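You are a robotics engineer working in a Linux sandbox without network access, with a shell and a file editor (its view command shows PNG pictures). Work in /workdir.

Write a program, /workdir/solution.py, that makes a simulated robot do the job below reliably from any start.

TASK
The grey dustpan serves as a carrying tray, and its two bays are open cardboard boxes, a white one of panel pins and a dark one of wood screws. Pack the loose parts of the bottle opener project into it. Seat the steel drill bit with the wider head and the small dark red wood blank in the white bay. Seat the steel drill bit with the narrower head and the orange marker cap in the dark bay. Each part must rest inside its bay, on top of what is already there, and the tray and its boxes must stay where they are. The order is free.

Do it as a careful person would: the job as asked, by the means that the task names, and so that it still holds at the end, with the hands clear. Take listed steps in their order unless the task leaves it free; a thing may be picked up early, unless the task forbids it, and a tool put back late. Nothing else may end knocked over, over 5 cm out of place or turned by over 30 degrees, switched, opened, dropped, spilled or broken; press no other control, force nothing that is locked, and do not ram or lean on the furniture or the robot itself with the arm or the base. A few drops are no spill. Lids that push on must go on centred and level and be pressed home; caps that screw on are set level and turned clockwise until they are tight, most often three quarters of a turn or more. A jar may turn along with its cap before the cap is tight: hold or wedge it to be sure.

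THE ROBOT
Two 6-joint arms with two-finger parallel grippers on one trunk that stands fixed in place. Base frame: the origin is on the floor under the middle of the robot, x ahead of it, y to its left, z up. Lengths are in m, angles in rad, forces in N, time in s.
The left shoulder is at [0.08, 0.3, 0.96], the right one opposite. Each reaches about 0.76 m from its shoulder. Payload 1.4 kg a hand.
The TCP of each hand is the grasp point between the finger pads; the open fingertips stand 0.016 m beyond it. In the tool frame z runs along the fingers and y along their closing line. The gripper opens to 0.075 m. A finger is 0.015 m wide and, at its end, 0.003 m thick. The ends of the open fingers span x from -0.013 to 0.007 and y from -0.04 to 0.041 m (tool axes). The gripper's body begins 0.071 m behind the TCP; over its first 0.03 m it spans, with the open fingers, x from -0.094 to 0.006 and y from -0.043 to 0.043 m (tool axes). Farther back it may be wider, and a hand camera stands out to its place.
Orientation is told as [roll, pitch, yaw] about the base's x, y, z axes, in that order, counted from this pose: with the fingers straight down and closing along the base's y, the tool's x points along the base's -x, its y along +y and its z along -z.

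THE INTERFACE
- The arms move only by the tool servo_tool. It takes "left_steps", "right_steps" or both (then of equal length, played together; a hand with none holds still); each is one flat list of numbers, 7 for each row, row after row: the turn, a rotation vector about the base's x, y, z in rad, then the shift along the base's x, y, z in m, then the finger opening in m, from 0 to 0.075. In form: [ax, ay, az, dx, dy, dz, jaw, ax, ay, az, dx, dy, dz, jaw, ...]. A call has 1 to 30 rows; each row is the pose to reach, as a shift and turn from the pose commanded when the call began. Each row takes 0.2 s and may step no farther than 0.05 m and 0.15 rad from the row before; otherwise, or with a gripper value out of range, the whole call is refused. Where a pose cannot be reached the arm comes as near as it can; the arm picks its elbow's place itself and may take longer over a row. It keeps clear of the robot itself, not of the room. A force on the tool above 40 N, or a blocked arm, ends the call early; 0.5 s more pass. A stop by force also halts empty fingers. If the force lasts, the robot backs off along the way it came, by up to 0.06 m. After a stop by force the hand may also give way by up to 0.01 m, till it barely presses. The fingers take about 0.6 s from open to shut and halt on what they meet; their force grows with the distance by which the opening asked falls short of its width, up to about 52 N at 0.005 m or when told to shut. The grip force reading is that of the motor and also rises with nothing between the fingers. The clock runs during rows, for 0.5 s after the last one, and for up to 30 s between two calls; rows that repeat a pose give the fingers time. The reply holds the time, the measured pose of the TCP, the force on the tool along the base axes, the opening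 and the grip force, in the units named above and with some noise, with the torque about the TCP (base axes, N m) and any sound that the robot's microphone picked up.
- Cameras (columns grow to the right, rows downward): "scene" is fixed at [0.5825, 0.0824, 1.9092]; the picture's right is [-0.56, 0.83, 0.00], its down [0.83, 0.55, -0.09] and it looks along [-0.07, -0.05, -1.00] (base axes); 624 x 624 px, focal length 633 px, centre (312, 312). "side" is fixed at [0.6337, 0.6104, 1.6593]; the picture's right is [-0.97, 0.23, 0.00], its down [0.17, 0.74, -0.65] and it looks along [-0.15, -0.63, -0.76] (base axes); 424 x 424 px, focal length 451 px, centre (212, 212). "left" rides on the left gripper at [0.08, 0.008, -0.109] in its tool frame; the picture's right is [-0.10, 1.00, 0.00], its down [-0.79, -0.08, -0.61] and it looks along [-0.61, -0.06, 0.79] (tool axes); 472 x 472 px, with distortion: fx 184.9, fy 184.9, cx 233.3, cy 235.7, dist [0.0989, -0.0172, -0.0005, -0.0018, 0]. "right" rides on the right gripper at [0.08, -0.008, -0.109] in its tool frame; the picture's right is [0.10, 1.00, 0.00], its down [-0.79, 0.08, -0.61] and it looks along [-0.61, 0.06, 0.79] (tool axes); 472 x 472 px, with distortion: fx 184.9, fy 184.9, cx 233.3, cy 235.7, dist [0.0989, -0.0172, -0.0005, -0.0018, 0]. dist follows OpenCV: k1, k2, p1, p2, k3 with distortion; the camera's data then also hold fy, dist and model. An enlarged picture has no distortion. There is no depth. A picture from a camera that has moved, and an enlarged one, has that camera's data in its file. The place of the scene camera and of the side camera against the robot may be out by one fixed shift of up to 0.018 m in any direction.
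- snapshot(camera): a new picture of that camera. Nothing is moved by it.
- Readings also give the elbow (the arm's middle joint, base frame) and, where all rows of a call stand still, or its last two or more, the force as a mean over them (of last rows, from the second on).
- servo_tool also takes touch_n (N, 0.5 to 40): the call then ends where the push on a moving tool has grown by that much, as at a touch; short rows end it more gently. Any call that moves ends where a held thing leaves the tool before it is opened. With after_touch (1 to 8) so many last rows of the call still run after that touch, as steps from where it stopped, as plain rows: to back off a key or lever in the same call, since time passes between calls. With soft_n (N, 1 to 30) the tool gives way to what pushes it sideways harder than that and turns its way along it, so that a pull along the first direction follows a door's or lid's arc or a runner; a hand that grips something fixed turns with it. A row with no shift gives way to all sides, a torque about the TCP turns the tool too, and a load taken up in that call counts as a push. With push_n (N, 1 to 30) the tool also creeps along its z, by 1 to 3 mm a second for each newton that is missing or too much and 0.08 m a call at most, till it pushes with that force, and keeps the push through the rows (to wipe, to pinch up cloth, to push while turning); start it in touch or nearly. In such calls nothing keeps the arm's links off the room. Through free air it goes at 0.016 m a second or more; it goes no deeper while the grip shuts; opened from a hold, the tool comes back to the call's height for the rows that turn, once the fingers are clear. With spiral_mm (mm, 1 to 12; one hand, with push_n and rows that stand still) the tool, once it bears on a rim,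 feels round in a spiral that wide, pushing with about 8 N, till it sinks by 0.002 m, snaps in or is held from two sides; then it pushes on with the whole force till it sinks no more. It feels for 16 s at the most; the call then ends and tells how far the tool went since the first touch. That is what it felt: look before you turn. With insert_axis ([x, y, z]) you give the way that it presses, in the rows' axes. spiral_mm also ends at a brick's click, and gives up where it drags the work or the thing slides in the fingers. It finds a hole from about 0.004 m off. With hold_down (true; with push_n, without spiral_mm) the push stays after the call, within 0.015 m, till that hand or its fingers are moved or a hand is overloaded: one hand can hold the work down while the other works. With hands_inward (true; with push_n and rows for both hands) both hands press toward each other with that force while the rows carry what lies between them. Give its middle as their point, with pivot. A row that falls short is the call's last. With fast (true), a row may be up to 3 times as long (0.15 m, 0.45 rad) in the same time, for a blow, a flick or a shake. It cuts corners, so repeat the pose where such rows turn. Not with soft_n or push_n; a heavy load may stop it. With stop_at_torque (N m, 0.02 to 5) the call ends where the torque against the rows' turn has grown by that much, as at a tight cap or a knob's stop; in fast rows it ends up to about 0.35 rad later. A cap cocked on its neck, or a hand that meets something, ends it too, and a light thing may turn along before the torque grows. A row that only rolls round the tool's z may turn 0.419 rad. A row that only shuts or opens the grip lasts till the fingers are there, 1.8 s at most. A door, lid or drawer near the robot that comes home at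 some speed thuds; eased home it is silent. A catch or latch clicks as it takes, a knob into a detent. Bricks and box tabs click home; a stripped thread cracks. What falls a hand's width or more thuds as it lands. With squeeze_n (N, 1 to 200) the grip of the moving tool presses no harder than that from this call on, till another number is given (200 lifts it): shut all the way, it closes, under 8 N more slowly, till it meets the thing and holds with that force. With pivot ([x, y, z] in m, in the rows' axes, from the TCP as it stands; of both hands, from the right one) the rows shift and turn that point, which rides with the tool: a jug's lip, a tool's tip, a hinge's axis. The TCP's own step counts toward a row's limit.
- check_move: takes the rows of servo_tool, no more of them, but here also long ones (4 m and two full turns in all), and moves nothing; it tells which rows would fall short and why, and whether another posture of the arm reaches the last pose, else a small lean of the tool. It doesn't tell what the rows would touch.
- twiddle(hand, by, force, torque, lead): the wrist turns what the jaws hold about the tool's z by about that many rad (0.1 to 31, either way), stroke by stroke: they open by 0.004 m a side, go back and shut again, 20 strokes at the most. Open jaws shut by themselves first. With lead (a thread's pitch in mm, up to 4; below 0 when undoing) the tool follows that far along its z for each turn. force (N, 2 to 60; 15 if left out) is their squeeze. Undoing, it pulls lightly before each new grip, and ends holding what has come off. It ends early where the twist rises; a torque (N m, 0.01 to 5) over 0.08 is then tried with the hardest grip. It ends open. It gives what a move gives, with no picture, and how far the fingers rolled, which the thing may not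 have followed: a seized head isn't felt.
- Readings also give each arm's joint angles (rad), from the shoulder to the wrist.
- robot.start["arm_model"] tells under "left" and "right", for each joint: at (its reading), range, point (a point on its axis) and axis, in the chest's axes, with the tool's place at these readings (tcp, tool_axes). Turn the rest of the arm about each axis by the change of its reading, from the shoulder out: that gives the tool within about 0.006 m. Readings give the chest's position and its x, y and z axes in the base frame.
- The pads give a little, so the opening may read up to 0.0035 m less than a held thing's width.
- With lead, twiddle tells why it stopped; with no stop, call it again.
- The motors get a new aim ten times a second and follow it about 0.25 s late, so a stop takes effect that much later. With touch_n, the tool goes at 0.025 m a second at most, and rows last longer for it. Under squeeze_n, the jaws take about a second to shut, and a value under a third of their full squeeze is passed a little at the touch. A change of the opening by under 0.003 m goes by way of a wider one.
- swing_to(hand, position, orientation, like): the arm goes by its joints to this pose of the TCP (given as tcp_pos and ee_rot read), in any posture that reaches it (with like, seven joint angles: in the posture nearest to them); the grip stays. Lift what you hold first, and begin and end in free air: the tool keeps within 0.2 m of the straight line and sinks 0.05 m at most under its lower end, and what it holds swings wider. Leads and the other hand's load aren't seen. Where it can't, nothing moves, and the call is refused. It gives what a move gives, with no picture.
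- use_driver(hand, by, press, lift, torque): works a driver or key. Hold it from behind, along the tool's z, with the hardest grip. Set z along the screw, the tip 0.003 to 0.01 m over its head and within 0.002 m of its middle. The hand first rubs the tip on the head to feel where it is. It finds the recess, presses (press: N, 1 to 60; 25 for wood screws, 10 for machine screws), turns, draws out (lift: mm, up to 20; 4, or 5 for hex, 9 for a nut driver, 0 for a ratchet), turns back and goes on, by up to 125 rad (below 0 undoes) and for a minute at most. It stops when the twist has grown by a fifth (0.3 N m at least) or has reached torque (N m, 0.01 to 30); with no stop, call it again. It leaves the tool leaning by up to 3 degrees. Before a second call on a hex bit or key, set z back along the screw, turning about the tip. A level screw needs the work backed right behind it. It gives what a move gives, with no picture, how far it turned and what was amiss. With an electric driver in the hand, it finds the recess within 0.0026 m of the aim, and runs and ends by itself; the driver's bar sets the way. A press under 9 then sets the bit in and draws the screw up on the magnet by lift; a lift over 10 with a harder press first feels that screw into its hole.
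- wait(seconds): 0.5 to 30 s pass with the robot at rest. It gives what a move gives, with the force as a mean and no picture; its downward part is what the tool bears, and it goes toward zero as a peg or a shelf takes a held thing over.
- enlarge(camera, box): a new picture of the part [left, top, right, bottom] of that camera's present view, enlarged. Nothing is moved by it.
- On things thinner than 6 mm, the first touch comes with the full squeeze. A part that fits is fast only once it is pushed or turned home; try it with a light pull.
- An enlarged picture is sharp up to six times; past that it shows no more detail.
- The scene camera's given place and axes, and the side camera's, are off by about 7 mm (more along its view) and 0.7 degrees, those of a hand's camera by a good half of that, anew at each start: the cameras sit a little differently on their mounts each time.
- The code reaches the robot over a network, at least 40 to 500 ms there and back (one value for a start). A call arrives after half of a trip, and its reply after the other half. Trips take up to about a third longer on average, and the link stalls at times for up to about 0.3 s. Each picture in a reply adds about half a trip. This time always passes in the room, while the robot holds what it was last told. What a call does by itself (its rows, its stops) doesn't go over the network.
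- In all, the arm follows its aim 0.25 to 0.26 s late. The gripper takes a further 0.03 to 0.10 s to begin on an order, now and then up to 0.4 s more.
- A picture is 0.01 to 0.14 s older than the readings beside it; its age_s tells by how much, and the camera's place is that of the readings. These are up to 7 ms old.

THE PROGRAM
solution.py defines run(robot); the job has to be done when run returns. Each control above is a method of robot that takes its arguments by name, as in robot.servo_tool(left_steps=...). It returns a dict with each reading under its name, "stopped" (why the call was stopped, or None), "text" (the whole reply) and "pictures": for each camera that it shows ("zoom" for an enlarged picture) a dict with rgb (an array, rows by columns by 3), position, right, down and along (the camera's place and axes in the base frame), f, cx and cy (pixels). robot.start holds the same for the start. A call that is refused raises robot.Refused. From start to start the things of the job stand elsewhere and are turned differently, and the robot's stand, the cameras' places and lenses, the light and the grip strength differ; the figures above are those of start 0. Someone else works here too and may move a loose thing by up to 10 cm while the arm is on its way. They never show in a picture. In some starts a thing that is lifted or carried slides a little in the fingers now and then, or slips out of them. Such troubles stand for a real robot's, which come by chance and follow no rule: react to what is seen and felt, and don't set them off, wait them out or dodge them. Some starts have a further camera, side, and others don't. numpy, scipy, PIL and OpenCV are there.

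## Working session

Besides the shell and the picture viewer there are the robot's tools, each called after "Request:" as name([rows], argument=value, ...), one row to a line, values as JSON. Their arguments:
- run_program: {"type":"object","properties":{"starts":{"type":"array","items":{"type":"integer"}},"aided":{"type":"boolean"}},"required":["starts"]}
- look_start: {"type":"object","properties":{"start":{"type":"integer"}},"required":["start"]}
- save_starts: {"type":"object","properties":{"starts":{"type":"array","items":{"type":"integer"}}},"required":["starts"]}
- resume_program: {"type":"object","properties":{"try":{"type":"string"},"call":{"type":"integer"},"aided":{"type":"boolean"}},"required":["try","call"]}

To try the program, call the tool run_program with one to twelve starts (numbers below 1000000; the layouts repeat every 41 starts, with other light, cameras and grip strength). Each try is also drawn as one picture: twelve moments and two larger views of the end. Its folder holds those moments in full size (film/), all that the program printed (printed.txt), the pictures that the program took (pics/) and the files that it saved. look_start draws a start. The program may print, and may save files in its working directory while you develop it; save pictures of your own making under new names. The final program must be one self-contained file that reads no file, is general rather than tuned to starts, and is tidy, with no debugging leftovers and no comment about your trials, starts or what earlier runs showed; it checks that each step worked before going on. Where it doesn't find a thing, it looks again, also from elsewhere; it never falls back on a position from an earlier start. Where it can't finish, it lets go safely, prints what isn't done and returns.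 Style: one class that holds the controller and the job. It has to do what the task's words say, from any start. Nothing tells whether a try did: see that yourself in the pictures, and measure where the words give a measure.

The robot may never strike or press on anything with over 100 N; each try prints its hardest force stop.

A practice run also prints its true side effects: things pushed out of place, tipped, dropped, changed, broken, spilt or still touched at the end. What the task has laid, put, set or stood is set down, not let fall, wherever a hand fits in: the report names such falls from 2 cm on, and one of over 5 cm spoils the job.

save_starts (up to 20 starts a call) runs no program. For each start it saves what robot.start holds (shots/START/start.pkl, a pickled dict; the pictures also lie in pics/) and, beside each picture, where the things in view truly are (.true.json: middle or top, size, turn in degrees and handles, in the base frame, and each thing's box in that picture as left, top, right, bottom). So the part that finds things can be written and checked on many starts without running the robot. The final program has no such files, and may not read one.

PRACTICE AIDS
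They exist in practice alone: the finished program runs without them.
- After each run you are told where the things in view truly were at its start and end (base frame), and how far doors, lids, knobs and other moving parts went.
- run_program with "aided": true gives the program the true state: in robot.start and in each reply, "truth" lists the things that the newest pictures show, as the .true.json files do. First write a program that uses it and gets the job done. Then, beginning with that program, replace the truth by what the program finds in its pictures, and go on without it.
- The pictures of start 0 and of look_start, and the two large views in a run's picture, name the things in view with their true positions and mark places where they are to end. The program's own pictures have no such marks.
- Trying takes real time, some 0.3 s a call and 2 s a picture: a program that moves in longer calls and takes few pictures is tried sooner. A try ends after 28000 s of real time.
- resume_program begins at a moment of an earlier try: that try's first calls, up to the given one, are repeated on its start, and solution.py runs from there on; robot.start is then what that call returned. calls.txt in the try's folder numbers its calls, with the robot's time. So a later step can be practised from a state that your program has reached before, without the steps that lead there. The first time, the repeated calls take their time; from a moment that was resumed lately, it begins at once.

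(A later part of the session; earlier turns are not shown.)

```bash
cd /workdir; cat dev/src/d_scene.py
```

```text
    # ------------------------------------------------------------------ the scene

    def snapshot(self, camera):
        return view_of(self.robot.snapshot(camera=camera)["pictures"][camera])

    def enlarge(self, camera, middle, half):
        size = self.robot.start["pictures"][camera]["rgb"].shape[0]
        half = int(min(half, size // 2))
        u, v = (int(value) for value in np.clip(middle, half, size - half))
        reply = self.robot.enlarge(camera=camera, box=[u - half, v - half, u + half, v + half])
        return view_of(reply["pictures"]["zoom"])

    def close_up(self, point, reach, camera="scene"):
        """An enlarged picture from a fixed camera that reaches this far around the point."""
        whole = view_of(self.robot.start["pictures"][camera])
        half = reach * whole.focal[0] / ((point - whole.pos) @ whole.rot[:, 2])
        return self.enlarge(camera, project(whole, point), half)

    def learn_grain(self, view):
        """Adds the bare wood in a scene picture to the map."""
        ground = map_grid(GRAIN_CELL * 20, BENCH)
        rows, columns = np.nonzero(sample(np.ones(view.rgb.shape[:2]), project(view, ground)))
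        if len(rows) == 0:
            return
        window = np.s_[rows.min() * 20:rows.max() * 20 + 20,
                       columns.min() * 20:columns.max() * 20 + 20]
        xs, ys = (o + GRAIN_CELL * np.arange(w.start, w.stop) for o, w in zip(MAP_ORIGIN, window))
        pixels = project(view, grid(xs, ys, BENCH))
        wood = (sample(colours(view.rgb)["wood"], pixels) > 0.5).astype(np.uint8)
        wood = cv2.erode(cv2.medianBlur(wood, 5), disc(6))
        pattern = grain(sample(view.rgb, pixels), wood, GRAIN_CELL)
        layers = np.dstack([pattern, *np.gradient(pattern, GRAIN_CELL), wood])
        wood = cv2.erode(wood, disc(1)) > 0
        self.grain_count[window] += wood
        share = (wood / np.maximum(self.grain_count[window], 1))[..., None]
        self.grain_map[window] += share * (layers - self.grain_map[window])

    @staticmethod
    def find_tray(view):
        """The dustpan's pose, with x toward its dark lip, or None."""
        grey = 1 - colours(view.rgb)["wood"]
        mask = sample(grey, project(view, map_grid(0.002, BENCH + 0.02))) > 0.5
        boxes = [cv2.minAreaRect(blob) for blob in blobs(cv2.medianBlur(np.uint8(mask), 7), 15)]
        misfit = [np.abs(np.sort(box[1]) * 0.001 - TRAY_HALF).max() for box in boxes]
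        if not boxes or min(misfit) > 0.03:
            return None
        middle, _, angle = boxes[np.argmin(misfit)]
        pos = np.r_[MAP_ORIGIN + 0.002 * np.array(middle[::-1]), BENCH]
        yaws = np.radians(np.arange(0, 360, 90) - angle)
        strips = grid(TRAY_HALF[0] - np.array([0.07, 0.025]), np.linspace(-0.08, 0.08, 30), 0)
        floor, lip = (sample(brightness(view.rgb), project(view, placed(strip, pos, about(Z, yaws))))
                      for strip in strips)
        yaw = yaws[np.percentile(floor - lip, 25, axis=1).argmax()]
        rays = tray_corners(pos, about(Z, yaw)) - view.pos
        corners = (view.pos + to_level(view.pos, rays) - pos) @ about(Z, yaw)
        hull = corners[cv2.convexHull(np.float32(corners[:, :2]), returnPoints=False).ravel()]
        edges = polyline([*hull, hull[0]], 0.004)
        outward = unit(np.cross(np.roll(edges, -1, axis=0) - edges, Z))

        def cost(trial):
            pose = vectors(trial[:, 0], trial[:, 1], BENCH), about(Z, trial[:, 2])
            return sum(np.sign(gap) * sample(grey, project(view, placed(edges + gap * outward, *pose)))
                       for gap in (-0.008, -0.002, 0.002, 0.008)).mean(axis=1) / 2

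        (x, y, yaw), fit = search(cost, [*pos[:2], yaw], [0.012, 0.012, 0.08])
        return Record(pos=np.array([x, y, BENCH]), rot=about(Z, yaw)) if fit < -0.44 else None

    def find_bays(self, view):
        """The two boxes' openings, found by the pale cut edge of the card, or None.

        The white box is the one with the paler walls and the wider mouth.
        """
        level = brightness(blur(view.rgb, 0.6))
        step = 0.00025
        offsets = np.arange(-280, 281) * step
        bays = []
        for side in (-1, 1):
            guess = self.tray.pos + self.tray.rot @ [-0.025, side * 0.057, RIM - BENCH]
            fits = []
            for yaw in np.radians(np.arange(-6, 6.1, 0.75)):
                rot = self.tray.rot @ about(Z, yaw + np.pi / 2)
                flat = sample(level, project(view, guess + grid(offsets, offsets, 0) @ rot.T))
                ends = self.edge_pair(flat[:, np.abs(offsets) < 0.017], offsets, 0.087, 0.104)
                sides = self.edge_pair(flat[np.abs(offsets) < 0.032].T, offsets, 0.053, 0.068)
                middle, half, strength = np.array([ends, sides]).T
                fits.append(Record(pos=guess + rot @ [*middle, 0], rot=rot, half=half,
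                                   strength=strength))
            bay = max(fits, key=lambda fit: fit.strength.sum())
            a, b = (bay.half + BOX_HALF) / 2
            walls = polyline([[a, b, 0], [-a, b, 0], [-a, -b, 0], [a, -b, 0], [a, b, 0]], 0.002)
            walls = walls[walls @ bay.rot.T @ (view.pos - bay.pos) > 0] - 0.015 * Z
            shade = np.median(sample(level, project(view, placed(walls, bay.pos, bay.rot))))
            bay.whiteness = shade + 40 * bay.half.sum()
            bays.append(bay)
        if min(bay.strength.min() for bay in bays) < 0.15:
            return None
        return dict(zip(("dark", "white"), sorted(bays, key=lambda bay: bay.whiteness)))

    @staticmethod
    def edge_pair(strip, offsets, least, most):
        """Middle, half distance and strength of two bright lines with shade between them."""
        lines = []
        for inward in (5, -5):
            rise = strip - np.roll(strip, -inward, axis=0)
            ridge = rise + 0.7 * np.minimum(rise, strip - np.roll(strip, inward, axis=0))
            lines.append(ndimage.gaussian_filter1d(np.clip(ridge, 0, 1.5).mean(axis=1), 1.0))
        gap = offsets[None, :] - offsets[:, None]
        score = np.sqrt(np.outer(*lines)) * (gap > least) * (gap < most)
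        low, high = offsets[list(np.unravel_index(score.argmax(), score.shape))]
        return (low + high) / 2, (high - low) / 2, score.max()

    @staticmethod
    def spot_part(part, view, likeness, level):
        """The likeliest places (x, y, yaw) of a part in a picture, the best first."""
        cell = 0.002
        flat = sample(likeness, project(view, map_grid(cell, level)))
        around = grid(*[np.arange(-28, 29) * cell] * 2, 0)
        yaws = np.radians(np.arange(0, 360, 8))
        scores = []
        for yaw in yaws:
            local = around @ about(Z, yaw)
            inside = np.any([(local[..., 0] > start) & (local[..., 0] < end)
                             & (np.abs(local[..., 1]) < half)
                             for start, end, half in part.pieces], axis=0).astype(np.float32)
            ring = cv2.dilate(inside, disc(4)) - cv2.dilate(inside, disc(1))
            scores.append(cv2.filter2D(flat, -1, inside / inside.sum() - ring / ring.sum()))
        score, turn = np.max(scores, axis=0), np.argmax(scores, axis=0)
        peaks = np.argwhere((score == cv2.dilate(score, disc(20))) & (score > 0.25))
        peaks = sorted(map(tuple, peaks), key=lambda peak: -score[peak])[:4]
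        return [(*(MAP_ORIGIN + cell * np.array(peak)), yaws[turn[peak]]) for peak in peaks]

    def find_on_bench(self, part, view, enlarging=False):
        """The pose in which a picture shows the part lying on the bench, or None."""
        shares = colours(view.rgb)
        likeness = shares[part.colour] * (1 - self.without_tray(view).hidden)
        if part.colour == "steel":
            level = brightness(blur(view.rgb, view.focal[0] / 600))
            wood = np.average(level, weights=shares["wood"] + 1e-6)
            likeness = likeness * ramp(level - wood, -1.1, -0.6)
        for guess in self.spot_part(part, view, likeness, BENCH + 0.01):
            close = self.close_up(np.r_[guess[:2], BENCH], 0.09) if enlarging else view
            found = self.fit_lying(part, self.outline_fit(part, self.without_tray(close)), guess)
            if found.score > 0.42 and (part.colour != "steel" or self.has_size(part, close, found)):
                return found
        return None

    def find_on_tray(self, part, view, changed):
        """The pose in which a close-up shows the part lying or leaning on the tray, or None."""
        if part.colour == "steel":
            likeness, fit = changed, self.new_edge_fit(part, view, changed)
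        else:
            likeness, fit = colours(view.rgb)[part.colour], self.outline_fit(part, view)
        found = [self.fit_lying(part, fit, guess, partial(leaning_pose, relief=self.relief()))
                 for level in (BENCH + 0.01, RIM - 0.005)
                 for guess in self.spot_part(part, view, likeness, level)[:2]]
        return max((each for each in found if each.score > 0.36), default=None,
                   key=lambda each: each.score)

    def without_tray(self, view):
        """Marks what the tray hides in a picture."""
        corners = tray_corners(self.tray.pos, self.tray.rot)
        if np.all((corners - view.pos) @ view.rot[:, 2] > 0.1):
            paint(view.hidden, project(view, corners))
        return view

    @staticmethod
    def has_size(part, view, pose):
        """Whether the patch of colour at this pose is as long and as wide as the round part."""
        side = unit(np.cross(pose.rot[:, 0], pose.pos - view.pos))
        around = grid(np.arange(-70, 71), np.arange(-30, 31), 0) @ [pose.rot[:, 0], side, Z]
        other = np.maximum(1 - colours(view.rgb)[part.colour], view.hidden)
        patches, _ = ndimage.label(ndimage.maximum_filter(
            sample(other, project(view, pose.pos + around / 1000)) < 0.5, 3))
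        patch = patches == patches[60:80, 30].max()
        long, wide = ((patch.any(axis=axis).sum() - 2) / 1000 for axis in (1, 0))
        return (0.8 < long / (-2 * part.pieces[0][0]) < 1.2
                and 0.65 < wide / (2 * part.pieces[1][2]) < 1.13)

    @staticmethod
    def outline_fit(part, view):
        """A function that rates, 0 to 1, how well the picture shows the part at many poses."""
        layers = np.dstack([view.hidden, colours(view.rgb)[part.colour],
                            np.log(blur(view.rgb[..., :2], 0.7) + 8)]).astype(np.float32)
        by_edge = 0.5 if part.colour == "steel" else 0.35

        def fit(pos, rot, gap):
            points, normals, counts = outline(part, pos, rot, view.pos)
            inner, outer = (sample(layers, project(view, points + way * normals))
                            for way in (-gap, gap))
            step, seen = inner - outer, (1 - inner[..., 0]) * (1 - outer[..., 0])
            edge = length(step[..., 2:])
            rating = (1 - by_edge) * step[..., 1] + by_edge * edge / (edge + 0.25)
            return np.average(seen * rating + (1 - seen) * 0.25, axis=1, weights=counts)

        return fit

    @staticmethod
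    def new_edge_fit(part, view, changed):
        """Like outline_fit, for steel on grey: it goes by edges where the picture has changed."""
        field = edge_field(view.rgb) * changed[..., None]
        pixel = length(view.pos - MAP_MIDDLE) / view.focal[0]
        fields = {}

        def fit(pos, rot, gap):
            if gap not in fields:
                fields[gap] = blur(field, 0.4 * gap / pixel)
            points, normals, _ = outline(part, pos, rot, view.pos)
            pixels = project(view, points)
            right, down = np.moveaxis(unit(project(view, points + gap * normals) - pixels), -1, 0)
            wanted = vectors(right ** 2 - down ** 2, 2 * right * down)
            return dot(sample(fields[gap], pixels), wanted).mean(axis=(1, 2))

        return fit

    @staticmethod
    def fit_lying(part, fit, guess, lying=resting_pose):
        """The pose near the guess (x, y, yaw) in which the part lies, and how well it fits."""
        def cost(trial, gap):
            pose = lying(part, *trial.T)
            return -(fit(*pose, gap) + fit(*pose, gap / 2)) / 2

        results = []
        for flip in (0, np.pi)[:len(part.pieces)]:
            rough, _ = search(partial(cost, gap=0.004), np.add(guess, [0, 0, flip]),
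                              [0.006, 0.006, 0.12], 200, 5)
            results.append(search(partial(cost, gap=0.0015), rough, [0.0015, 0.0015, 0.03], 120, 6))
        place, _ = min(results, key=lambda result: result[1])
        pos, rot = lying(part, *place)
        return Record(pos=pos, rot=rot, score=fit(pos[None], rot[None], 0.002)[0])

    @staticmethod
    def mark_edges(part, view):
        """The edges that a part shows in a picture of the fingers, as places on the part."""
        inside = np.zeros(view.hidden.shape, np.uint8)
        for piece in part.pieces:
            paint(inside, project(view, placed(surface(part, [piece]), *part.grip)))
        wood = cv2.erode(colours(view.rgb)["wood"], disc(2))
        field = edge_field(view.rgb)
        strong = cv2.dilate(inside, disc(0.02 * view.focal[0])) * (length(field) > 0.45 + wood / 3)
        rows, columns = np.random.default_rng(0).permutation(np.argwhere(strong))[:800].T
        rays = unit(np.c_[(np.c_[columns, rows] - view.centre) / view.focal, np.ones(len(rows))])
        body = np.vstack([surface(part) * [1, share, share] for share in np.linspace(0.1, 1, 8)])
        body = (placed(body, *part.grip) - view.pos) @ view.rot
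        depths = rays @ body.T
        aside = np.sqrt(over(length(body) ** 2, depths ** 2))
        nearest = body[(over(aside, 0.002) + 0.15 * depths).argmin(axis=1)]
        points = view.pos + rays @ view.rot.T * length(nearest)[:, None]
        free = (view.hidden[rows, columns] == 0) | (points[:, 0] > 0.010)
        edges = field[rows[free], columns[free]]
        lengthwise = edges[:, :1] > 0.3
        weights = np.where(lengthwise, 1.05 - lengthwise.mean(), lengthwise.mean())
        return Record(points=(points[free] - part.grip[0]) @ part.grip[1],
                      edges=edges * weights / (edges ** 2 * weights).sum())

    @staticmethod
    def fit_held(part, view):
        """The pose between the fingers in which a part's marked edges fit best, and how well."""
        field = edge_field(view.rgb)
        pos, rot = part.grip

        def poses(trial):
            turn = about(Y, trial[..., 2])
            return turn @ (pos - PINCH) + PINCH + vectors(trial[..., 0], 0, trial[..., 1]), turn @ rot

        def cost(trial, image):
            found = sample(image, project(view, placed(part.marks.points, *poses(trial))))
            return np.abs(trial) @ [8, 8, 0.15] - (found * part.marks.edges).sum(axis=(1, 2))

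        soft = partial(cost, image=blur(field, 2.5))
        seeds = [search(soft, [0, 0, turn], [0.005, 0.005, 0.2], 300, 5)[0] for turn in (-0.4, 0, 0.4)]
        slid, least = min((search(partial(cost, image=field), seed, [0.002, 0.002, 0.04], 100, 8)
                           for seed in [*seeds, np.zeros(3)]), key=lambda result: result[1])
        return Record(grip=poses(slid), score=-least, slid=slid)

    def find_clutter(self, view):
        """Blocks for whatever else stands on the bench, each about as high as it is wide."""
        cell = 0.002
        ground = map_grid(cell, BENCH + 0.015)
        wood = sample(colours(view.rgb)["wood"], project(view, ground)) > 0.5
        bench = np.zeros(wood.shape, np.uint8)
        paint(bench, max(blobs(wood, 2), key=cv2.contourArea))
        self.clutter = []
        unknown = clearance(ground, self.obstacles()[1:]) > 0.016
        for blob in blobs((cv2.erode(bench, disc(4)) > 0) & unknown & ~wood, 2):
            middle, size, angle = cv2.minAreaRect(blob)
            frame = Record(pos=np.r_[MAP_ORIGIN + cell * np.array(middle[::-1]), BENCH],
                           rot=about(Z, -np.radians(angle)))
            b, a = np.array(size) * cell / 2 + 0.002
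            self.clutter.append(block(frame, [-a, -b, 0], [a, b, min(2 * a, 2 * b, 0.042)]))
```

```bash
cd /workdir; cat dev/src/e_plan.py dev/src/f_job.py
```

```text
    # ------------------------------------------------------------------ planning

    def obstacles(self, without=None):
        """All that stands on the bench, as blocks; the bench's own may be all but touched."""
        bench = Record(pos=BENCH * Z, rot=np.eye(3))
        if not self.bays:
            return [block(bench, [-2, -2, -0.5], [2, 2, 0.065])]
        return [block(bench, [-2, -2, -0.5], [2, 2, -0.002]), *self.clutter, *self.tray_blocks(),
                *self.loose_blocks(without)]

    def tray_blocks(self):
        (a, b), high = TRAY_HALF + 0.002, RIM - BENCH
        blocks = [block(self.tray, [-a, -b, -0.1], [a, b, 0.002]),
                  block(self.tray, [-a - 0.001, -b, 0], [-a + 0.018, b, high + 0.002]),
                  block(self.tray, [-a - 0.130, -0.016, 0], [-a + 0.010, 0.016, high + 0.009])]
        for side in (-1, 1):
            slope = Record(pos=self.tray.pos + self.tray.rot @ [-0.06, side * b, high],
                           rot=self.tray.rot @ about(Y, np.arctan2(high - 0.005, a + 0.06)))
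            blocks += [block(self.tray, [-a, side * b, 0], [-0.06, side * (b - 0.007), high]),
                       block(slope, [0, 0, 0], [0.175, -side * 0.007, -0.06])]
        for bay in self.bays.values():
            (a, b), (c, d) = bay.half - CARD, BOX_HALF
            blocks.append(block(bay, [-c, -d, -0.1], [c, d, FILL - RIM]))
            for side in (-1, 1):
                blocks += [block(bay, [side * a, -d, -high], [side * c, d, 0]),
                           block(bay, [-c, side * b, -high], [c, side * d, 0])]
        return blocks

    def relief(self):
        """The height of the tray and its boxes over the bench, as an image of the map."""
        heights = np.zeros(np.round(MAP_SIZE / RELIEF_CELL).astype(int), np.float32)
        for solid in self.tray_blocks():
            xs, ys = (np.arange(-half, half, RELIEF_CELL / 2) for half in solid.half[:2])
            top = placed(grid(xs, ys, solid.half[2]).reshape(-1, 3), solid.pos, solid.rot)
            columns, rows = np.round(map_pixels(top, RELIEF_CELL)).astype(int).T
            np.maximum.at(heights, (rows, columns), top[:, 2] - BENCH)
        return heights

    def loose_blocks(self, without):
        return [block(part, [start, -half, -half], [end, half, half])
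                for part in self.parts if part is not without and part.pos is not None
                for start, end, half in part.pieces[:2]]

    def obstacles_near(self, pos, without):
        return [solid for solid in self.obstacles(without)
                if clearance(pos * [1, 1, 0] + BENCH * Z, [solid], 0.2) < 0.2]

    def pose_cost(self, hand, pos, rot, opening, blocks):
        """What speaks against each of many tool poses: strained joints and lack of room."""
        used = strain(self.rough_joints(hand, pos, rot))
        cost = over(used, -1.0) ** 2 + 60 * over(used, 0.0) ** 2
        points = gripper_points(opening)
        possible = used < 1.5
        room = clearance(placed(points, pos[possible], rot[possible]), blocks, 0.015)
        lack = (0.003 + 0.035 * length(points - FINGERTIP * Z) - room).max(axis=1)
        cost[possible] += (over(lack, 0.0) / 0.0015) ** 2 + (over(lack, 0.0025) / 0.0005) ** 2
        return np.where(possible, np.minimum(cost, 3000), cost + 3000)

    def grasps(self, hand, part):
        """The best few ways to take the part, across its axis or by its ends."""
        blocks = self.obstacles_near(part.pos, part)
        tail, _, half = part.pieces[0]
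        floor = placed(surface(part), part.pos, part.rot)[:, 2].min()
        found = []
        for quarter in range(4):
            by_ends = quarter % 2
            flat = by_ends or part.square
            width = -2 * tail if by_ends else 2 * half
            opening = width + 0.016
            if opening > JAW_OPEN:
                continue
            places = np.linspace(-0.004, 0.004, 3) * part.square if by_ends else \
                np.linspace(*part.hold, 7)
            place, lean, slant = (values.ravel() for values in np.meshgrid(
                np.unique(places), [0.0] if flat else np.radians(np.arange(-30, 31, 5)),
                np.radians(np.arange(-56, 57, 4))))
            rot = part.rot @ about(Z, quarter * np.pi / 2) @ about(X, lean) @ about(Y, slant) @ DOWN
            middle = part.pos + np.outer(place, part.rot[:, by_ends])
            tips = gripper_points(opening)
            tips = tips[tips[:, 2] == FINGERTIP]
            lowest = placed(tips, middle, rot)[..., 2].min(axis=1)
            depth = np.maximum((floor + 0.001 - lowest) / -rot[:, 2, 2], 0.003)
            bite = (FINGERTIP - depth) * np.cos(slant) + 0.004 * np.abs(np.sin(slant)) + flat * half
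            pos = middle - depth[:, None] * rot[..., 2]
            cost = (self.pose_cost(hand, pos, rot, opening, blocks)
                    + (over(0.006, bite) / 0.001) ** 2 + (lean / 0.4) ** 2 + (slant / 0.7) ** 2
                    + ((place - part.balance) / 0.014) ** 2 + 2 * by_ends)
            for group in np.unique(np.round(slant / 0.45)):
                best = np.argmin(cost + 1e6 * (np.round(slant / 0.45) != group))
                found.append(Record(hand=hand, pos=pos[best], rot=rot[best], cost=cost[best],
                                    width=width, opening=opening, by_ends=by_ends))
        return sorted(found, key=lambda grasp: grasp.cost)[:5]

    def plan_release(self, hand, part, grip, width, near=None):
        """The tool's pose that holds the part low in its bay, and the slanting way in.

        The boxes are narrowest at the mouth, so a long part dips in with one end first.
        """
        bay = self.bays[part.bay]
        blocks, others = self.obstacles_near(bay.pos, part), self.loose_blocks(part)
        skin = surface(part)
        ends = skin[:, 0] == skin[:, 0].min(), skin[:, 0] > skin[:, 0].max() - 0.004
        rest = placed(part.balance * X[None], *resting_pose(part, 0, 0, 0, FILL))[0, 2]
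        mouth = bay.half - CARD

        def poses(trial):
            yaw, pitch, spin = trial[..., 3:6].T
            pos = bay.pos + trial[..., :3] @ bay.rot.T
            rot = bay.rot @ about(Z, yaw) @ about(Y, pitch) @ about(X, spin)
            return (pos, rot), (pos - rot @ grip[1].T @ grip[0], rot @ grip[1].T)

        def cost(trial):
            (pos, rot), tool = poses(trial)
            pitch, spin, slope = trial[:, 4:].T
            points = placed(skin, pos, rot)
            flat, height = np.split((points - bay.pos) @ bay.rot, [2], axis=-1)
            depth = over(0.0, height)
            passing = (mouth - np.abs(flat + depth * slope[:, None, None] * X[:2])).min(axis=1)
            inside = mouth + (BOTTOM_HALF - mouth) * depth / (RIM - FILL) - np.abs(flat)
            sunk = np.maximum(over(FILL + 0.002, points[..., 2]), -clearance(points, others, 0.001))
            proud = np.max([height[:, end, 0].min(axis=1) for end in ends], axis=0)
            drop = pos[:, 2] + part.balance * rot[:, 2, 0] - rest
            return (self.pose_cost(hand, *tool, width + LET_GO, blocks)
                    + ((over(0.009, passing) / 0.002) ** 2).sum(axis=1)
                    + (over(0.004, inside.min(axis=(1, 2))) / 0.002) ** 2
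                    + (sunk.max(axis=1) / 0.001) ** 2 + (over(proud, -0.006) / 0.006) ** 2
                    + (drop / 0.014) ** 2 + (over(drop, 0.036) / 0.003) ** 2
                    + (len(part.pieces) > 1) * (over(pitch, -0.2) / 0.15) ** 2
                    + (pitch / 0.5) ** 2 + (slope / 0.4) ** 2 + part.square * np.sin(2 * spin) ** 2)

        spread = np.array([0.006, 0.006, 0.006, 0.15, 0.2, 0.2, 0.15])
        if near is None:
            rng = np.random.default_rng(0)
            seeds = rng.uniform(-1, 1, (3000, 7)) * [0.004, 0.008, 0.01, 0.4, 0.7, 1.3, 0.3]
            seeds[:, 2] -= 0.01
            seeds[::2, 3] += np.pi
            easy = strain(self.rough_joints(hand, *poses(seeds)[1]))
            seeds = seeds[np.argsort(over(easy, 0.0), kind="stable")[:400]]
            place, least = search(cost, seeds[np.argsort(cost(seeds))[:20]], spread, 160, 12)
        else:
            place, least = search(cost, near.place, spread / 2, 200, 16)
        pos, rot = poses(place)[1]
        return Record(pos=pos, rot=rot, place=place, cost=least, up=Z + place[6] * bay.rot[:, 0])

    def plan_pull(self, part):
        """How one fingertip, laid over the far edge of a part, can draw it within easy reach."""
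        hand = min(self.hands, key=lambda each: length(each.base - part.pos))
        away = (part.pos - hand.base) * [1, 1, 0]
        _, end, half = part.pieces[0]
        across = 1 / (np.abs(unit(away) @ part.rot)[:2] / [end, half]).max()
        edge = part.pos + (across + 0.003) * unit(away) + half * Z
        blocks = self.obstacles_near(part.pos - 0.1 * unit(away), part)
        veers = np.radians(np.arange(-30, 31, 10))
        shifts = about(Z, veers) @ unit(away) * -np.clip(length(away) - 0.62, 0.04, 0.11)
        ends = placed(surface(part), part.pos + shifts, part.rot)
        shift = shifts[np.argmax(clearance(ends, blocks[1:], 0.045).min(axis=1) - 0.03 * veers ** 2)]
        tilt, swing, roll = (np.radians(values.ravel()) for values in np.meshgrid(
            np.arange(40, 79, 3), np.arange(-24, 25, 12), [-110, -100, -90, -75, 75, 90, 100, 110]))
        rot = (about(Z, np.arctan2(away[1], away[0])) @ about(Y, -tilt) @ about(X, swing)
               @ about(Z, roll) @ DOWN)
        found = []
        for opening in np.linspace(0.004, JAW_OPEN, 4):
            tip = vectors(0.001, -np.sign(rot[:, 2, 1]) * (opening / 2 + 0.003), FINGERTIP)
            pos = edge - turned(rot, tip)
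            cost = ((tilt / 0.3) ** 2 + (rot[:, 2, 0] / 0.25) ** 2 + (swing / 0.5) ** 2
                    + sum(self.pose_cost(hand, pos + step, rot, opening, blocks)
                          for step in (0, shift / 2, shift)))
            best = cost.argmin()
            found.append(Record(hand=hand, pos=pos[best], rot=rot[best], cost=cost[best],
                                opening=opening, shift=shift))
        return min(found, key=lambda pull: pull.cost)

    def plan(self, part):
        """The best grasp of the part, with the release that goes with it."""
        best = None
        for rank, hand in enumerate(sorted(self.hands, key=lambda h: length(h.base - part.pos))):
            for grasp in self.grasps(hand, part):
                if best and grasp.cost + 8 * rank > best.cost:
                    break
                grasp.release = self.plan_release(hand, part, grip_of(part, grasp), grasp.width)
                grasp.cost += grasp.release.cost
                if best is None or grasp.cost < best.cost:
                    best = grasp
        return best

    # ------------------------------------------------------------------ the job

    def survey(self):
        for hand in self.hands:
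            self.park(hand)
        view = self.snapshot("scene")
        self.tray = self.find_tray(view)
        close = self.close_up(self.tray.pos, 0.14)
        self.bays = self.find_bays(close)
        for x, y in ((-0.03, 0.24), (-0.03, -0.24), (0.17, 0.22), (0.17, -0.22), (0.22, 0.0),
                     (0.03, 0.44), (0.0, -0.44)):
            self.learn_grain(self.close_up(self.tray.pos + [x, y, 0], 0.14))
        for part in self.parts:
            self.find_part(part, view)
        self.find_clutter(view)

    def find_part(self, part, view):
        guess = self.spot_part(part, view, self.likeness(part, view))[0]
        close = self.close_up(np.r_[guess[:2], BENCH], 0.09)
        found = self.fit_resting(part, close, guess)
        part.pos, part.rot = found.pos, found.rot

    def calibrate(self, hand):
        spot = self.tray.pos + [-0.06, hand.side * 0.24, 0.11]
        self.travel(hand, self.stance(hand, spot, 1.3 * hand.side))
        self.find_eye(hand)
        self.look(hand)
        for roll in (0.0, -1.3):
            self.travel(hand, self.stance(hand, spot, roll * hand.side))
            self.look(hand)

    def confirm(self, part, grasp):
        found = self.fit_resting(part, self.look(grasp.hand), [*part.pos[:2], heading_of(part.rot)])
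        if found.score < 0.38 or length(found.pos - part.pos) > 0.012:
            return False
        turn = found.rot @ part.rot.T
        grasp.pos, grasp.rot = found.pos + turn @ (grasp.pos - part.pos), turn @ grasp.rot
        part.pos, part.rot = found.pos, found.rot
        return True

    def reach_for(self, part, target):
        hand = target.hand
        self.set_jaw(hand, JAW_OPEN)
        self.travel(hand, raised(hand, self.joints_to(hand, target), 0.055))
        if not self.confirm(part, target):
            return False
        self.hover(hand, target, 0.04)
        self.steer(hand, target.pos + 0.035 * Z, under=0.004)
        if not self.confirm(part, target):
            return False
        self.set_jaw(hand, target.opening)
        return True

    def pull(self, part):
        pull = self.plan_pull(part)
        if pull.cost < 150 and self.reach_for(part, pull):
            self.steer(pull.hand, pull.pos - 0.010 * Z)
            self.glide(pull.hand, pull.shift)
            self.lift(pull.hand, 0.05)
        self.park(pull.hand)

    def pick(self, part, grasp):
        hand = grasp.hand
        if not self.reach_for(part, grasp):
            return False
        self.steer(hand, grasp.pos)
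        self.set_jaw(hand, 0.0)
        if hand.width < grasp.width - 0.005:
            self.set_jaw(hand, grasp.opening)
            self.lift(hand, 0.05)
            return False
        pos, rot = grip_of(part, self.estimate(hand, hand.joints))
        part.grip = pos * [1, 0, 1], rot
        hand.load = part
        self.finger_view(hand)
        self.lift(hand, 0.04)
        self.finger_view(hand)
        return hand.width > grasp.width - 0.005

    def extra(self, hand):
        for camera in sorted({"scene", "side"} & set(self.robot.start["pictures"])):
            self.close_up(self.estimate(hand, hand.joints).pos, 0.09, camera)

    def place(self, part, grasp):
        hand = grasp.hand
        release = self.plan_release(hand, part, part.grip, grasp.width, grasp.release)
        points = np.vstack([gripper_points(grasp.width), placed(surface(part), *part.grip)])
        above = RIM - placed(points, release.pos, release.rot)[:, 2].min()
        entry = Record(pos=release.pos + above * (release.up - Z), rot=release.rot)
        beside = raised(hand, self.joints_to(hand, entry), above + 0.02)
        beside[0] += 0.33 * hand.side
        self.travel(hand, beside)
        self.look(hand)
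        self.finger_view(hand)
        self.extra(hand)
        self.travel(hand, raised(hand, self.joints_to(hand, entry), above + 0.02))
        self.steer(hand, entry.pos + (above + 0.008) * Z, under=0.004)
        self.look(hand)
        self.finger_view(hand)
        self.extra(hand)
        if hand.width < grasp.width - 0.005:
            return False
        self.steer(hand, release.pos, under=0.003, up=release.up)
        self.finger_view(hand)
        self.set_jaw(hand, grasp.width + LET_GO)
        hand.load = None
        self.glide(hand, (0.008 + max(self.lead(hand), 0)) * Z - 0.025 * hand.rot[:, 2])
        self.lift(hand, above + 0.02)
        self.snapshot(hand.name)
        pos, rot = release.pos + release.rot @ part.grip[0], release.rot @ part.grip[1]
        part.pos, part.rot = resting_pose(part, *pos[:2], heading_of(rot), FILL)
        return True

    def run(self):
        self.survey()
        for hand in self.hands:
            self.calibrate(hand)
            self.park(hand)
        for part in self.parts:
            for _ in range(4):
                grasp = self.plan(part)
                if grasp.cost - grasp.release.cost > 25:
                    self.pull(part)
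                    self.find_part(part, self.snapshot("scene"))
                    continue
                done = self.pick(part, grasp) and self.place(part, grasp)
                grasp.hand.load = None
                self.park(grasp.hand)
                view = self.snapshot("scene")
                self.close_up(self.tray.pos, 0.14)
                if done:
                    break
                self.find_part(part, view)
```

```bash
cd /workdir/dev; for f in ed.py load.py mk.sh rec.py trace.py sum.sh fake.py replay.py t34.py show3.py collect4.py; do echo "=== $f"; cat $f; done; ls ../runs; ls ../runs/016* | head -40; ls ../shots
```

```text
=== ed.py
import re
def rep(f,a,b):
    p='/workdir/dev/src/'+f; s=open(p).read(); assert s.count(a)==1,(f,s.count(a),a[:60]); open(p,'w').write(s.replace(a,b))
def fn(f,name,new):
    "replace a whole function or method"
    p='/workdir/dev/src/'+f; s=open(p).read()
    m=re.search(r'^( *)(@staticmethod\n *)?def '+name+r'\(.*\n(?:(?:\1 .*|)\n)*',s,re.M); assert m,name
    old=m.group(0); tail=old[len(old.rstrip('\n')):]
    open(p,'w').write(s[:m.start()]+(new.strip('\n')+tail if new.strip() else '')+s[m.end():])
=== load.py
import glob,pickle,sys,time
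exec(compile(''.join(open(f).read() for f in sorted(glob.glob('/workdir/dev/src/*.py'))),'/workdir/dev/all.py','exec'))
open('/workdir/dev/all.py','w').write(''.join(open(f).read() for f in sorted(glob.glob('/workdir/dev/src/*.py'))))
np.set_printoptions(suppress=True,linewidth=200)
mm=lambda v,n=1: np.round(np.asarray(v)*1e3,n)
deg=lambda v,n=1: np.round(np.degrees(v),n)
=== mk.sh
#!/bin/sh
cd /workdir; cat dev/src/*.py dev/rec.py "$@" > solution.py
=== rec.py


import pickle as _pk, time as _time, traceback as _tb
np.set_printoptions(suppress=True,linewidth=200)
mm=lambda v,n=1: np.round(np.asarray(v)*1e3,n)
deg=lambda v,n=1: np.round(np.degrees(v),n)
_F=open('dbg.txt','w')
def dbg(*a): print(*a,file=_F,flush=True)
class Rec:
    def __init__(s,robot): s._r=robot; s.start=robot.start; s.Refused=robot.Refused; s.calls=[]; s.truth={t['name']:t for t in robot.start.get('truth') or []}; s.last=robot.start
    def __getattr__(s,name):
        def f(**kw):
            r=getattr(s._r,name)(**kw); s.calls.append((name,kw,{k:v for k,v in r.items() if k!='text'}))
            for t in r.get('truth') or []: s.truth[t['name']]=t
            if name=='servo_tool':
                s.last=r
                if r['stopped'] or any('reach' in k or 'sound' in k or 'hear' in k for k in r): dbg('   !!',len(s.calls),r['stopped'],{k:v for k,v in r.items() if 'reach' in k or 'sound' in k or 'hear' in k})
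            return r
        return f
    def save(s): _pk.dump(dict(start=s.start,calls=s.calls),open('rec.pkl','wb'))
=== trace.py
NAMES={'wide':'35 mm Forstner bit','wood':'red hardwood blank','narr':'20 mm Forstner bit','mark':'orange marker cap'}
BOX={'white':'box of panel pins','dark':'box of wood screws'}
I=lambda v:'['+' '.join('%d'%round(x) for x in np.ravel(v))+']'
F=lambda v:'['+' '.join('%.1f'%x for x in np.ravel(v))+']'
class Traced(Packer):
    def tr(s,part):
        t=s.robot.truth.get(NAMES[part.name[:4]]); b=s.robot.truth.get(BOX[part.bay])
        return t and b and I(mm(np.array(t['centre'])-np.array(b['centre'])*[1,1,0]))+'t%d'%t['tilt']
    def n(s): return '#%d'%len(s.robot.calls)
    def match_grain(s,*a): s.lastfit=Packer.match_grain(s,*a); return s.lastfit
    def sight(s,h,v):
        s.lastfit=None; e=s.estimate(h,h.joints,True); r=Packer.sight(s,h,v); f=s.lastfit
        dbg(s.n(),'  sight',h.name[0],r,*(['%.2f'%f.score,F(mm(f.pos-e.pos)),F(deg(turn_between(e.rot,f.rot)))] if f else [])); return r
    def find_eye(s,h):
        e=h.eye; r=Packer.find_eye(s,h); dbg(s.n(),'  eye',r,F(mm(h.eye-e))); return r
    def fit_resting(s,part,view,*a):
        r=Packer.fit_resting(s,part,view,*a); dbg(s.n(),'  fit',part.name[:4],'%.2f'%r.score,*([F(mm(r.pos-part.pos)),F(deg(turn_between(part.rot,r.rot))[2])] if part.pos is not None else [])); return r
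    def steer(s,h,*a,**k):
        n=len(s.robot.calls); r=Packer.steer(s,h,*a,**k); dbg(s.n(),'  steer' if s.lead(h)<PRESSING else 'BLOCKED',len(s.robot.calls)-n,F(mm(r)),'lead',I(mm(h.pos[2]-pose_for(h,h.aim)[0][2])),h.load and s.tr(h.load) or ''); return r
    def set_jaw(s,h,w):
        p=h.pos; r=Packer.set_jaw(s,h,w); dbg(s.n(),'  jaw',mm(w),mm(h.width),'moved',F(mm(h.pos-p))); return r
    def plan(s,part,*a):
        g=Packer.plan(s,part,*a); dbg(s.n(),'PLAN',part.name[:4],s.tr(part),*([g.hand.name[0],g.by_ends,'%.0f %.0f'%(g.cost-g.release.cost,g.release.cost),'tilt',I(deg(np.arccos(-g.rot[2,2]))),I(mm(g.release.place[:3])),I(deg(g.release.place[3:6]))] if g else [])); return g
    def pick(s,part,*a):
        r=Packer.pick(s,part,*a); dbg(s.n(),'  picked' if r else 'NOT PICKED',s.tr(part)); return r
    def place(s,part,*a):
        r=Packer.place(s,part,*a); dbg(s.n(),'placed' if r else 'NOT PLACED',s.tr(part)); return r
    def plan_pull(s,part):
        g=Packer.plan_pull(s,part); dbg(s.n(),'PULL','%.0f'%g.cost,I(100*joints_for(g.hand,g.pos,g.rot)),mm(g.opening),I(mm(g.shift))); return g
def run(robot):
    R=Rec(robot); t=_time.process_time()
    try: Traced(R).run()
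    finally: R.save(); dbg('cpu %.0f'%(_time.process_time()-t))
=== sum.sh
#!/bin/sh
cd /workdir; for d in runs/$1_*; do printf "== $d"; grep -E 'PLAN|PULL|NOT|placed|BLOCK|!!|steer.*t[0-9]' $d/dbg.txt | cut -c1-150 | sed 's/  */ /g; s/lead //' | tr '\n' ' ' | sed 's/#[0-9]* PLAN/\n/g; s/#[0-9]* steer [0-9]* \[[^]]*\] \[[^]]*\]//g'; echo; done
=== fake.py
# crude offline stand-in for the robot, to catch plain coding errors
import pickle,sys,os,numpy as np,cv2
from scipy.spatial.transform import Rotation as Ro
os.makedirs('/tmp/fake',exist_ok=True); D=pickle.load(open(f'/workdir/runs/006_start{sys.argv[1] if len(sys.argv)>1 else 1}/log.pkl','rb')); os.chdir('/tmp/fake')
G={}; exec(compile(open('/workdir/solution.py').read(),'/workdir/solution.py','exec'),G)
L=D['log']; S=L[0]['pic']; K=3; sv=G['view_of'](S); n=S['rgb'].shape[0]
def rays(p,n):
    u,v=np.meshgrid(np.arange(n)+.5,np.arange(n)+.5); return np.array(p['along'])+((u-p['cx'])/p['f'])[...,None]*p['right']+((v-p['cy'])/p['f'])[...,None]*p['down']
BIG=dict(S,f=S['f']*K,cx=S['cx']*K,cy=S['cy']*K); P=(sv.pos+rays(BIG,n*K)).astype('f'); im=cv2.resize(sv.rgb,None,fx=K,fy=K)
for e in L[1:6]:
    v=G['view_of'](e['pic']); uv=G['project'](v,P); m=(uv.min(-1)>1)&(uv.max(-1)<n-2); im[m]=G['sample'](v.rgb,uv[m])
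BIG['rgb']=im; BV=G['view_of'](BIG); del P
class Fake:
    class Refused(Exception): pass
    def __init__(s):
        s.start=D['start']; s.r={k:v for k,v in s.start.items() if k!='pictures'}; s.m={}
        for h in('left','right'): p,R=s.pose(h); v=G['view_of'](s.start['pictures'][h]); s.m[h]=((v.pos-p)@R,R.T@v.rot)
    def pose(s,h): return np.array(s.r[h+'_tcp_pos']),Ro.from_euler('xyz',s.r[h+'_ee_rot']).as_matrix()@G['DOWN']
    def servo_tool(s,**kw):
        for h in('left','right'):
            if h+'_steps' in kw:
                a=np.reshape(kw[h+'_steps'],(-1,7)); d=np.diff(np.vstack([np.zeros(7),a]),axis=0); Q=Ro.from_rotvec(np.vstack([np.zeros(3),a[:,:3]]))
                assert len(a)<=30 and np.linalg.norm(d[:,3:6],axis=1).max()<.05 and (Q[1:]*Q[:-1].inv()).magnitude().max()<.15
                p,R=s.pose(h); s.r[h+'_tcp_pos']=list(p+a[-1,3:6]); s.r[h+'_ee_rot']=list(Ro.from_matrix(Q[-1].as_matrix()@R@G['DOWN']).as_euler('xyz')); s.r[h+'_gripper_width']=a[-1,6] or G.get('FAKE_W',[.01])[0]
        return dict(s.r)
    def pic(s,c,box=None):
        p=dict(s.start['pictures'][c]); n=p['rgb'].shape[0]; p.pop('dist',None); p.pop('fy',None)
        if c in s.m: a,R=s.pose(c); p['position']=a+R@s.m[c][0]; p['right'],p['down'],p['along']=(R@s.m[c][1]).T
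        if box: k=n/(box[2]-box[0]); p.update(f=p['f']*k,cx=(p['cx']-box[0])*k,cy=(p['cy']-box[1])*k)
        e=np.array(p['position']); p['rgb']=G['sample'](BV.rgb,G['project'](BV,e+G['to_level'](e,rays(p,n)))).astype('u1'); return p
    def snapshot(s,camera): return dict(pictures={camera:s.pic(camera)},stopped=None)
    def enlarge(s,camera,box): return dict(pictures={'zoom':s.pic(camera,box)},stopped=None)
G['run'](Fake()); print(open('dbg.txt').read()[-int(os.environ.get('N',600)):] if os.path.exists('dbg.txt') else '')
=== replay.py
# replays a recorded try through that try's own program; hook(p, k, name, kw, reply) is called before each reply is returned
import pickle,sys,os,glob,numpy as np
def replay(tag,hook,src=None):
    d=glob.glob(f'/workdir/runs/*{tag}')[0]; D=pickle.load(open(d+'/rec.pkl','rb')); os.makedirs('/tmp/fake',exist_ok=True); os.chdir('/tmp/fake')
    G={}; exec(compile(open(src or d+'/solution.py').read(),src or d+'/solution.py','exec'),G)
    class End(BaseException): pass
    class R:
        start=D['start']; k=0
        class Refused(Exception): pass
        def __getattr__(s,n):
            def f(**kw):
                if s.k>=len(D['calls']): raise End
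                c=D['calls'][s.k]; s.k+=1
                if c[0]!=n: print('diverged at',s.k); raise End
                if hook(G,P,s.k,*c): raise End
                return c[2]
            return f
    P=G['Traced'](G['Rec'](R()))
    try: P.run()
    except End: pass
    os.chdir('/workdir'); return G,P,D
=== t34.py
from load import *
NAMES={'wide':'35 mm Forstner bit','wood':'red hardwood blank','narr':'20 mm Forstner bit','mark':'orange marker cap'}
BOX={'white':'box of panel pins','dark':'box of wood screws'}
class Q(Packer):
    def fit_lying(s,*a): r=Packer.fit_lying(*a); s.fits.append(r); return r
for tag in sys.argv[1:]:
    st,S=pickle.load(open(glob.glob(f'scenes_*start{tag}.pkl')[0],'rb')); P=Q(Record(start=st)); out=''
    P.tray=P.find_tray(view_of(S[0][1])); t=time.time()
    for part,a,b in zip(P.parts,S,S[1:]):
        v=view_of(b[2]); P.bays=P.find_bays(v); P.fits=[]; P.find_on_tray(part,v,changes(v,view_of(a[2]))); T=b[3]
        rel=np.array(T[NAMES[part.name[:4]]]['centre'])+(P.bays[part.bay].pos-T[BOX[part.bay]]['centre'])*[1,1,0]
        if P.fits: r=max(P.fits,key=lambda r:r.score); out+=' | %s %.2f %s p%.0f'%(part.name[:4],r.score,mm(r.pos-rel,0),deg(np.arcsin(r.rot[2,0])))
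    print(tag,out,'%.0fs'%(time.time()-t))
=== show3.py
import pickle,sys,cv2,numpy as np,glob
ims=[]
for tag in sys.argv[3:]:
    tag,_,k=tag.partition(':')
    D=pickle.load(open(glob.glob(f'/workdir/runs/*{tag}/rec.pkl')[0],'rb')); sz=int(sys.argv[2])
    r=D['calls'][int(k)-1][2] if k else [c[2] for c in D['calls'] if c[0]=='enlarge' and c[1]['camera']=='scene'][-1]
    im=cv2.resize(r['pictures']['zoom']['rgb'][30:-30,30:-30,::-1],(sz,sz),interpolation=cv2.INTER_AREA); cv2.putText(im,tag,(4,16),0,.5,(0,255,0)); ims.append(im)
n=int(sys.argv[1])
while len(ims)%n: ims.append(ims[0]*0)
cv2.imwrite('/workdir/dev/t.png',np.vstack([np.hstack(ims[i:i+n]) for i in range(0,len(ims),n)]))
=== collect4.py
# every whole scene picture that is followed by a close-up of the tray, with the truth
import pickle,glob,sys,os
for f in sorted(glob.glob(f'../runs/{sys.argv[1]}_*/rec.pkl')):
    D=pickle.load(open(f,'rb')); C=D['calls']; T={}; out=[]
    for i,c in enumerate(C):
        T.update({t['name']:t for t in c[2].get('truth') or []})
        if c[0]=='enlarge' and C[i-1][0]=='snapshot' and C[i-1][1]['camera']=='scene' and c[1]['box'][2]-c[1]['box'][0]>=.95*(C[3][1]['box'][2]-C[3][1]['box'][0]): out.append((i,C[i-1][2]['pictures']['scene'],c[2]['pictures']['zoom'],dict(T)))
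    pickle.dump((D['start'],out),open(f'scenes_{f[8:-8]}.pkl','wb'))
002_start0
003_start4
004_start2
004_start3
004_start4
005_start2
005_start8
006_start1
006_start11
006_start13
006_start17
006_start6
006_start7
006_start8
006_start9
007_start1
007_start2
007_start4
008_start2
008_start4
009_start4
010_start2
011_start8
012_start8
013_start14
014_start0
014_start1
014_start3
014_start7
015_start10
015_start15
015_start19
015_start5
015_start6
015_start9
016_start43
016_start45
016_start49
016_start52
016_start53
016_start54
016_start57
016_start58
../runs/016_start43:
calls.txt
dbg.txt
film
film.png
pics
printed.txt
rec.pkl
solution.py

../runs/016_start45:
calls.txt
dbg.txt
film
film.png
pics
printed.txt
rec.pkl
solution.py

../runs/016_start49:
calls.txt
dbg.txt
film
film.png
pics
printed.txt
rec.pkl
solution.py

../runs/016_start52:
calls.txt
dbg.txt
film
film.png
pics
printed.txt
rec.pkl
solution.py

0
1
10
11
12
13
14
15
16
17
18
19
2
3
4
5
6
7
8
9
```

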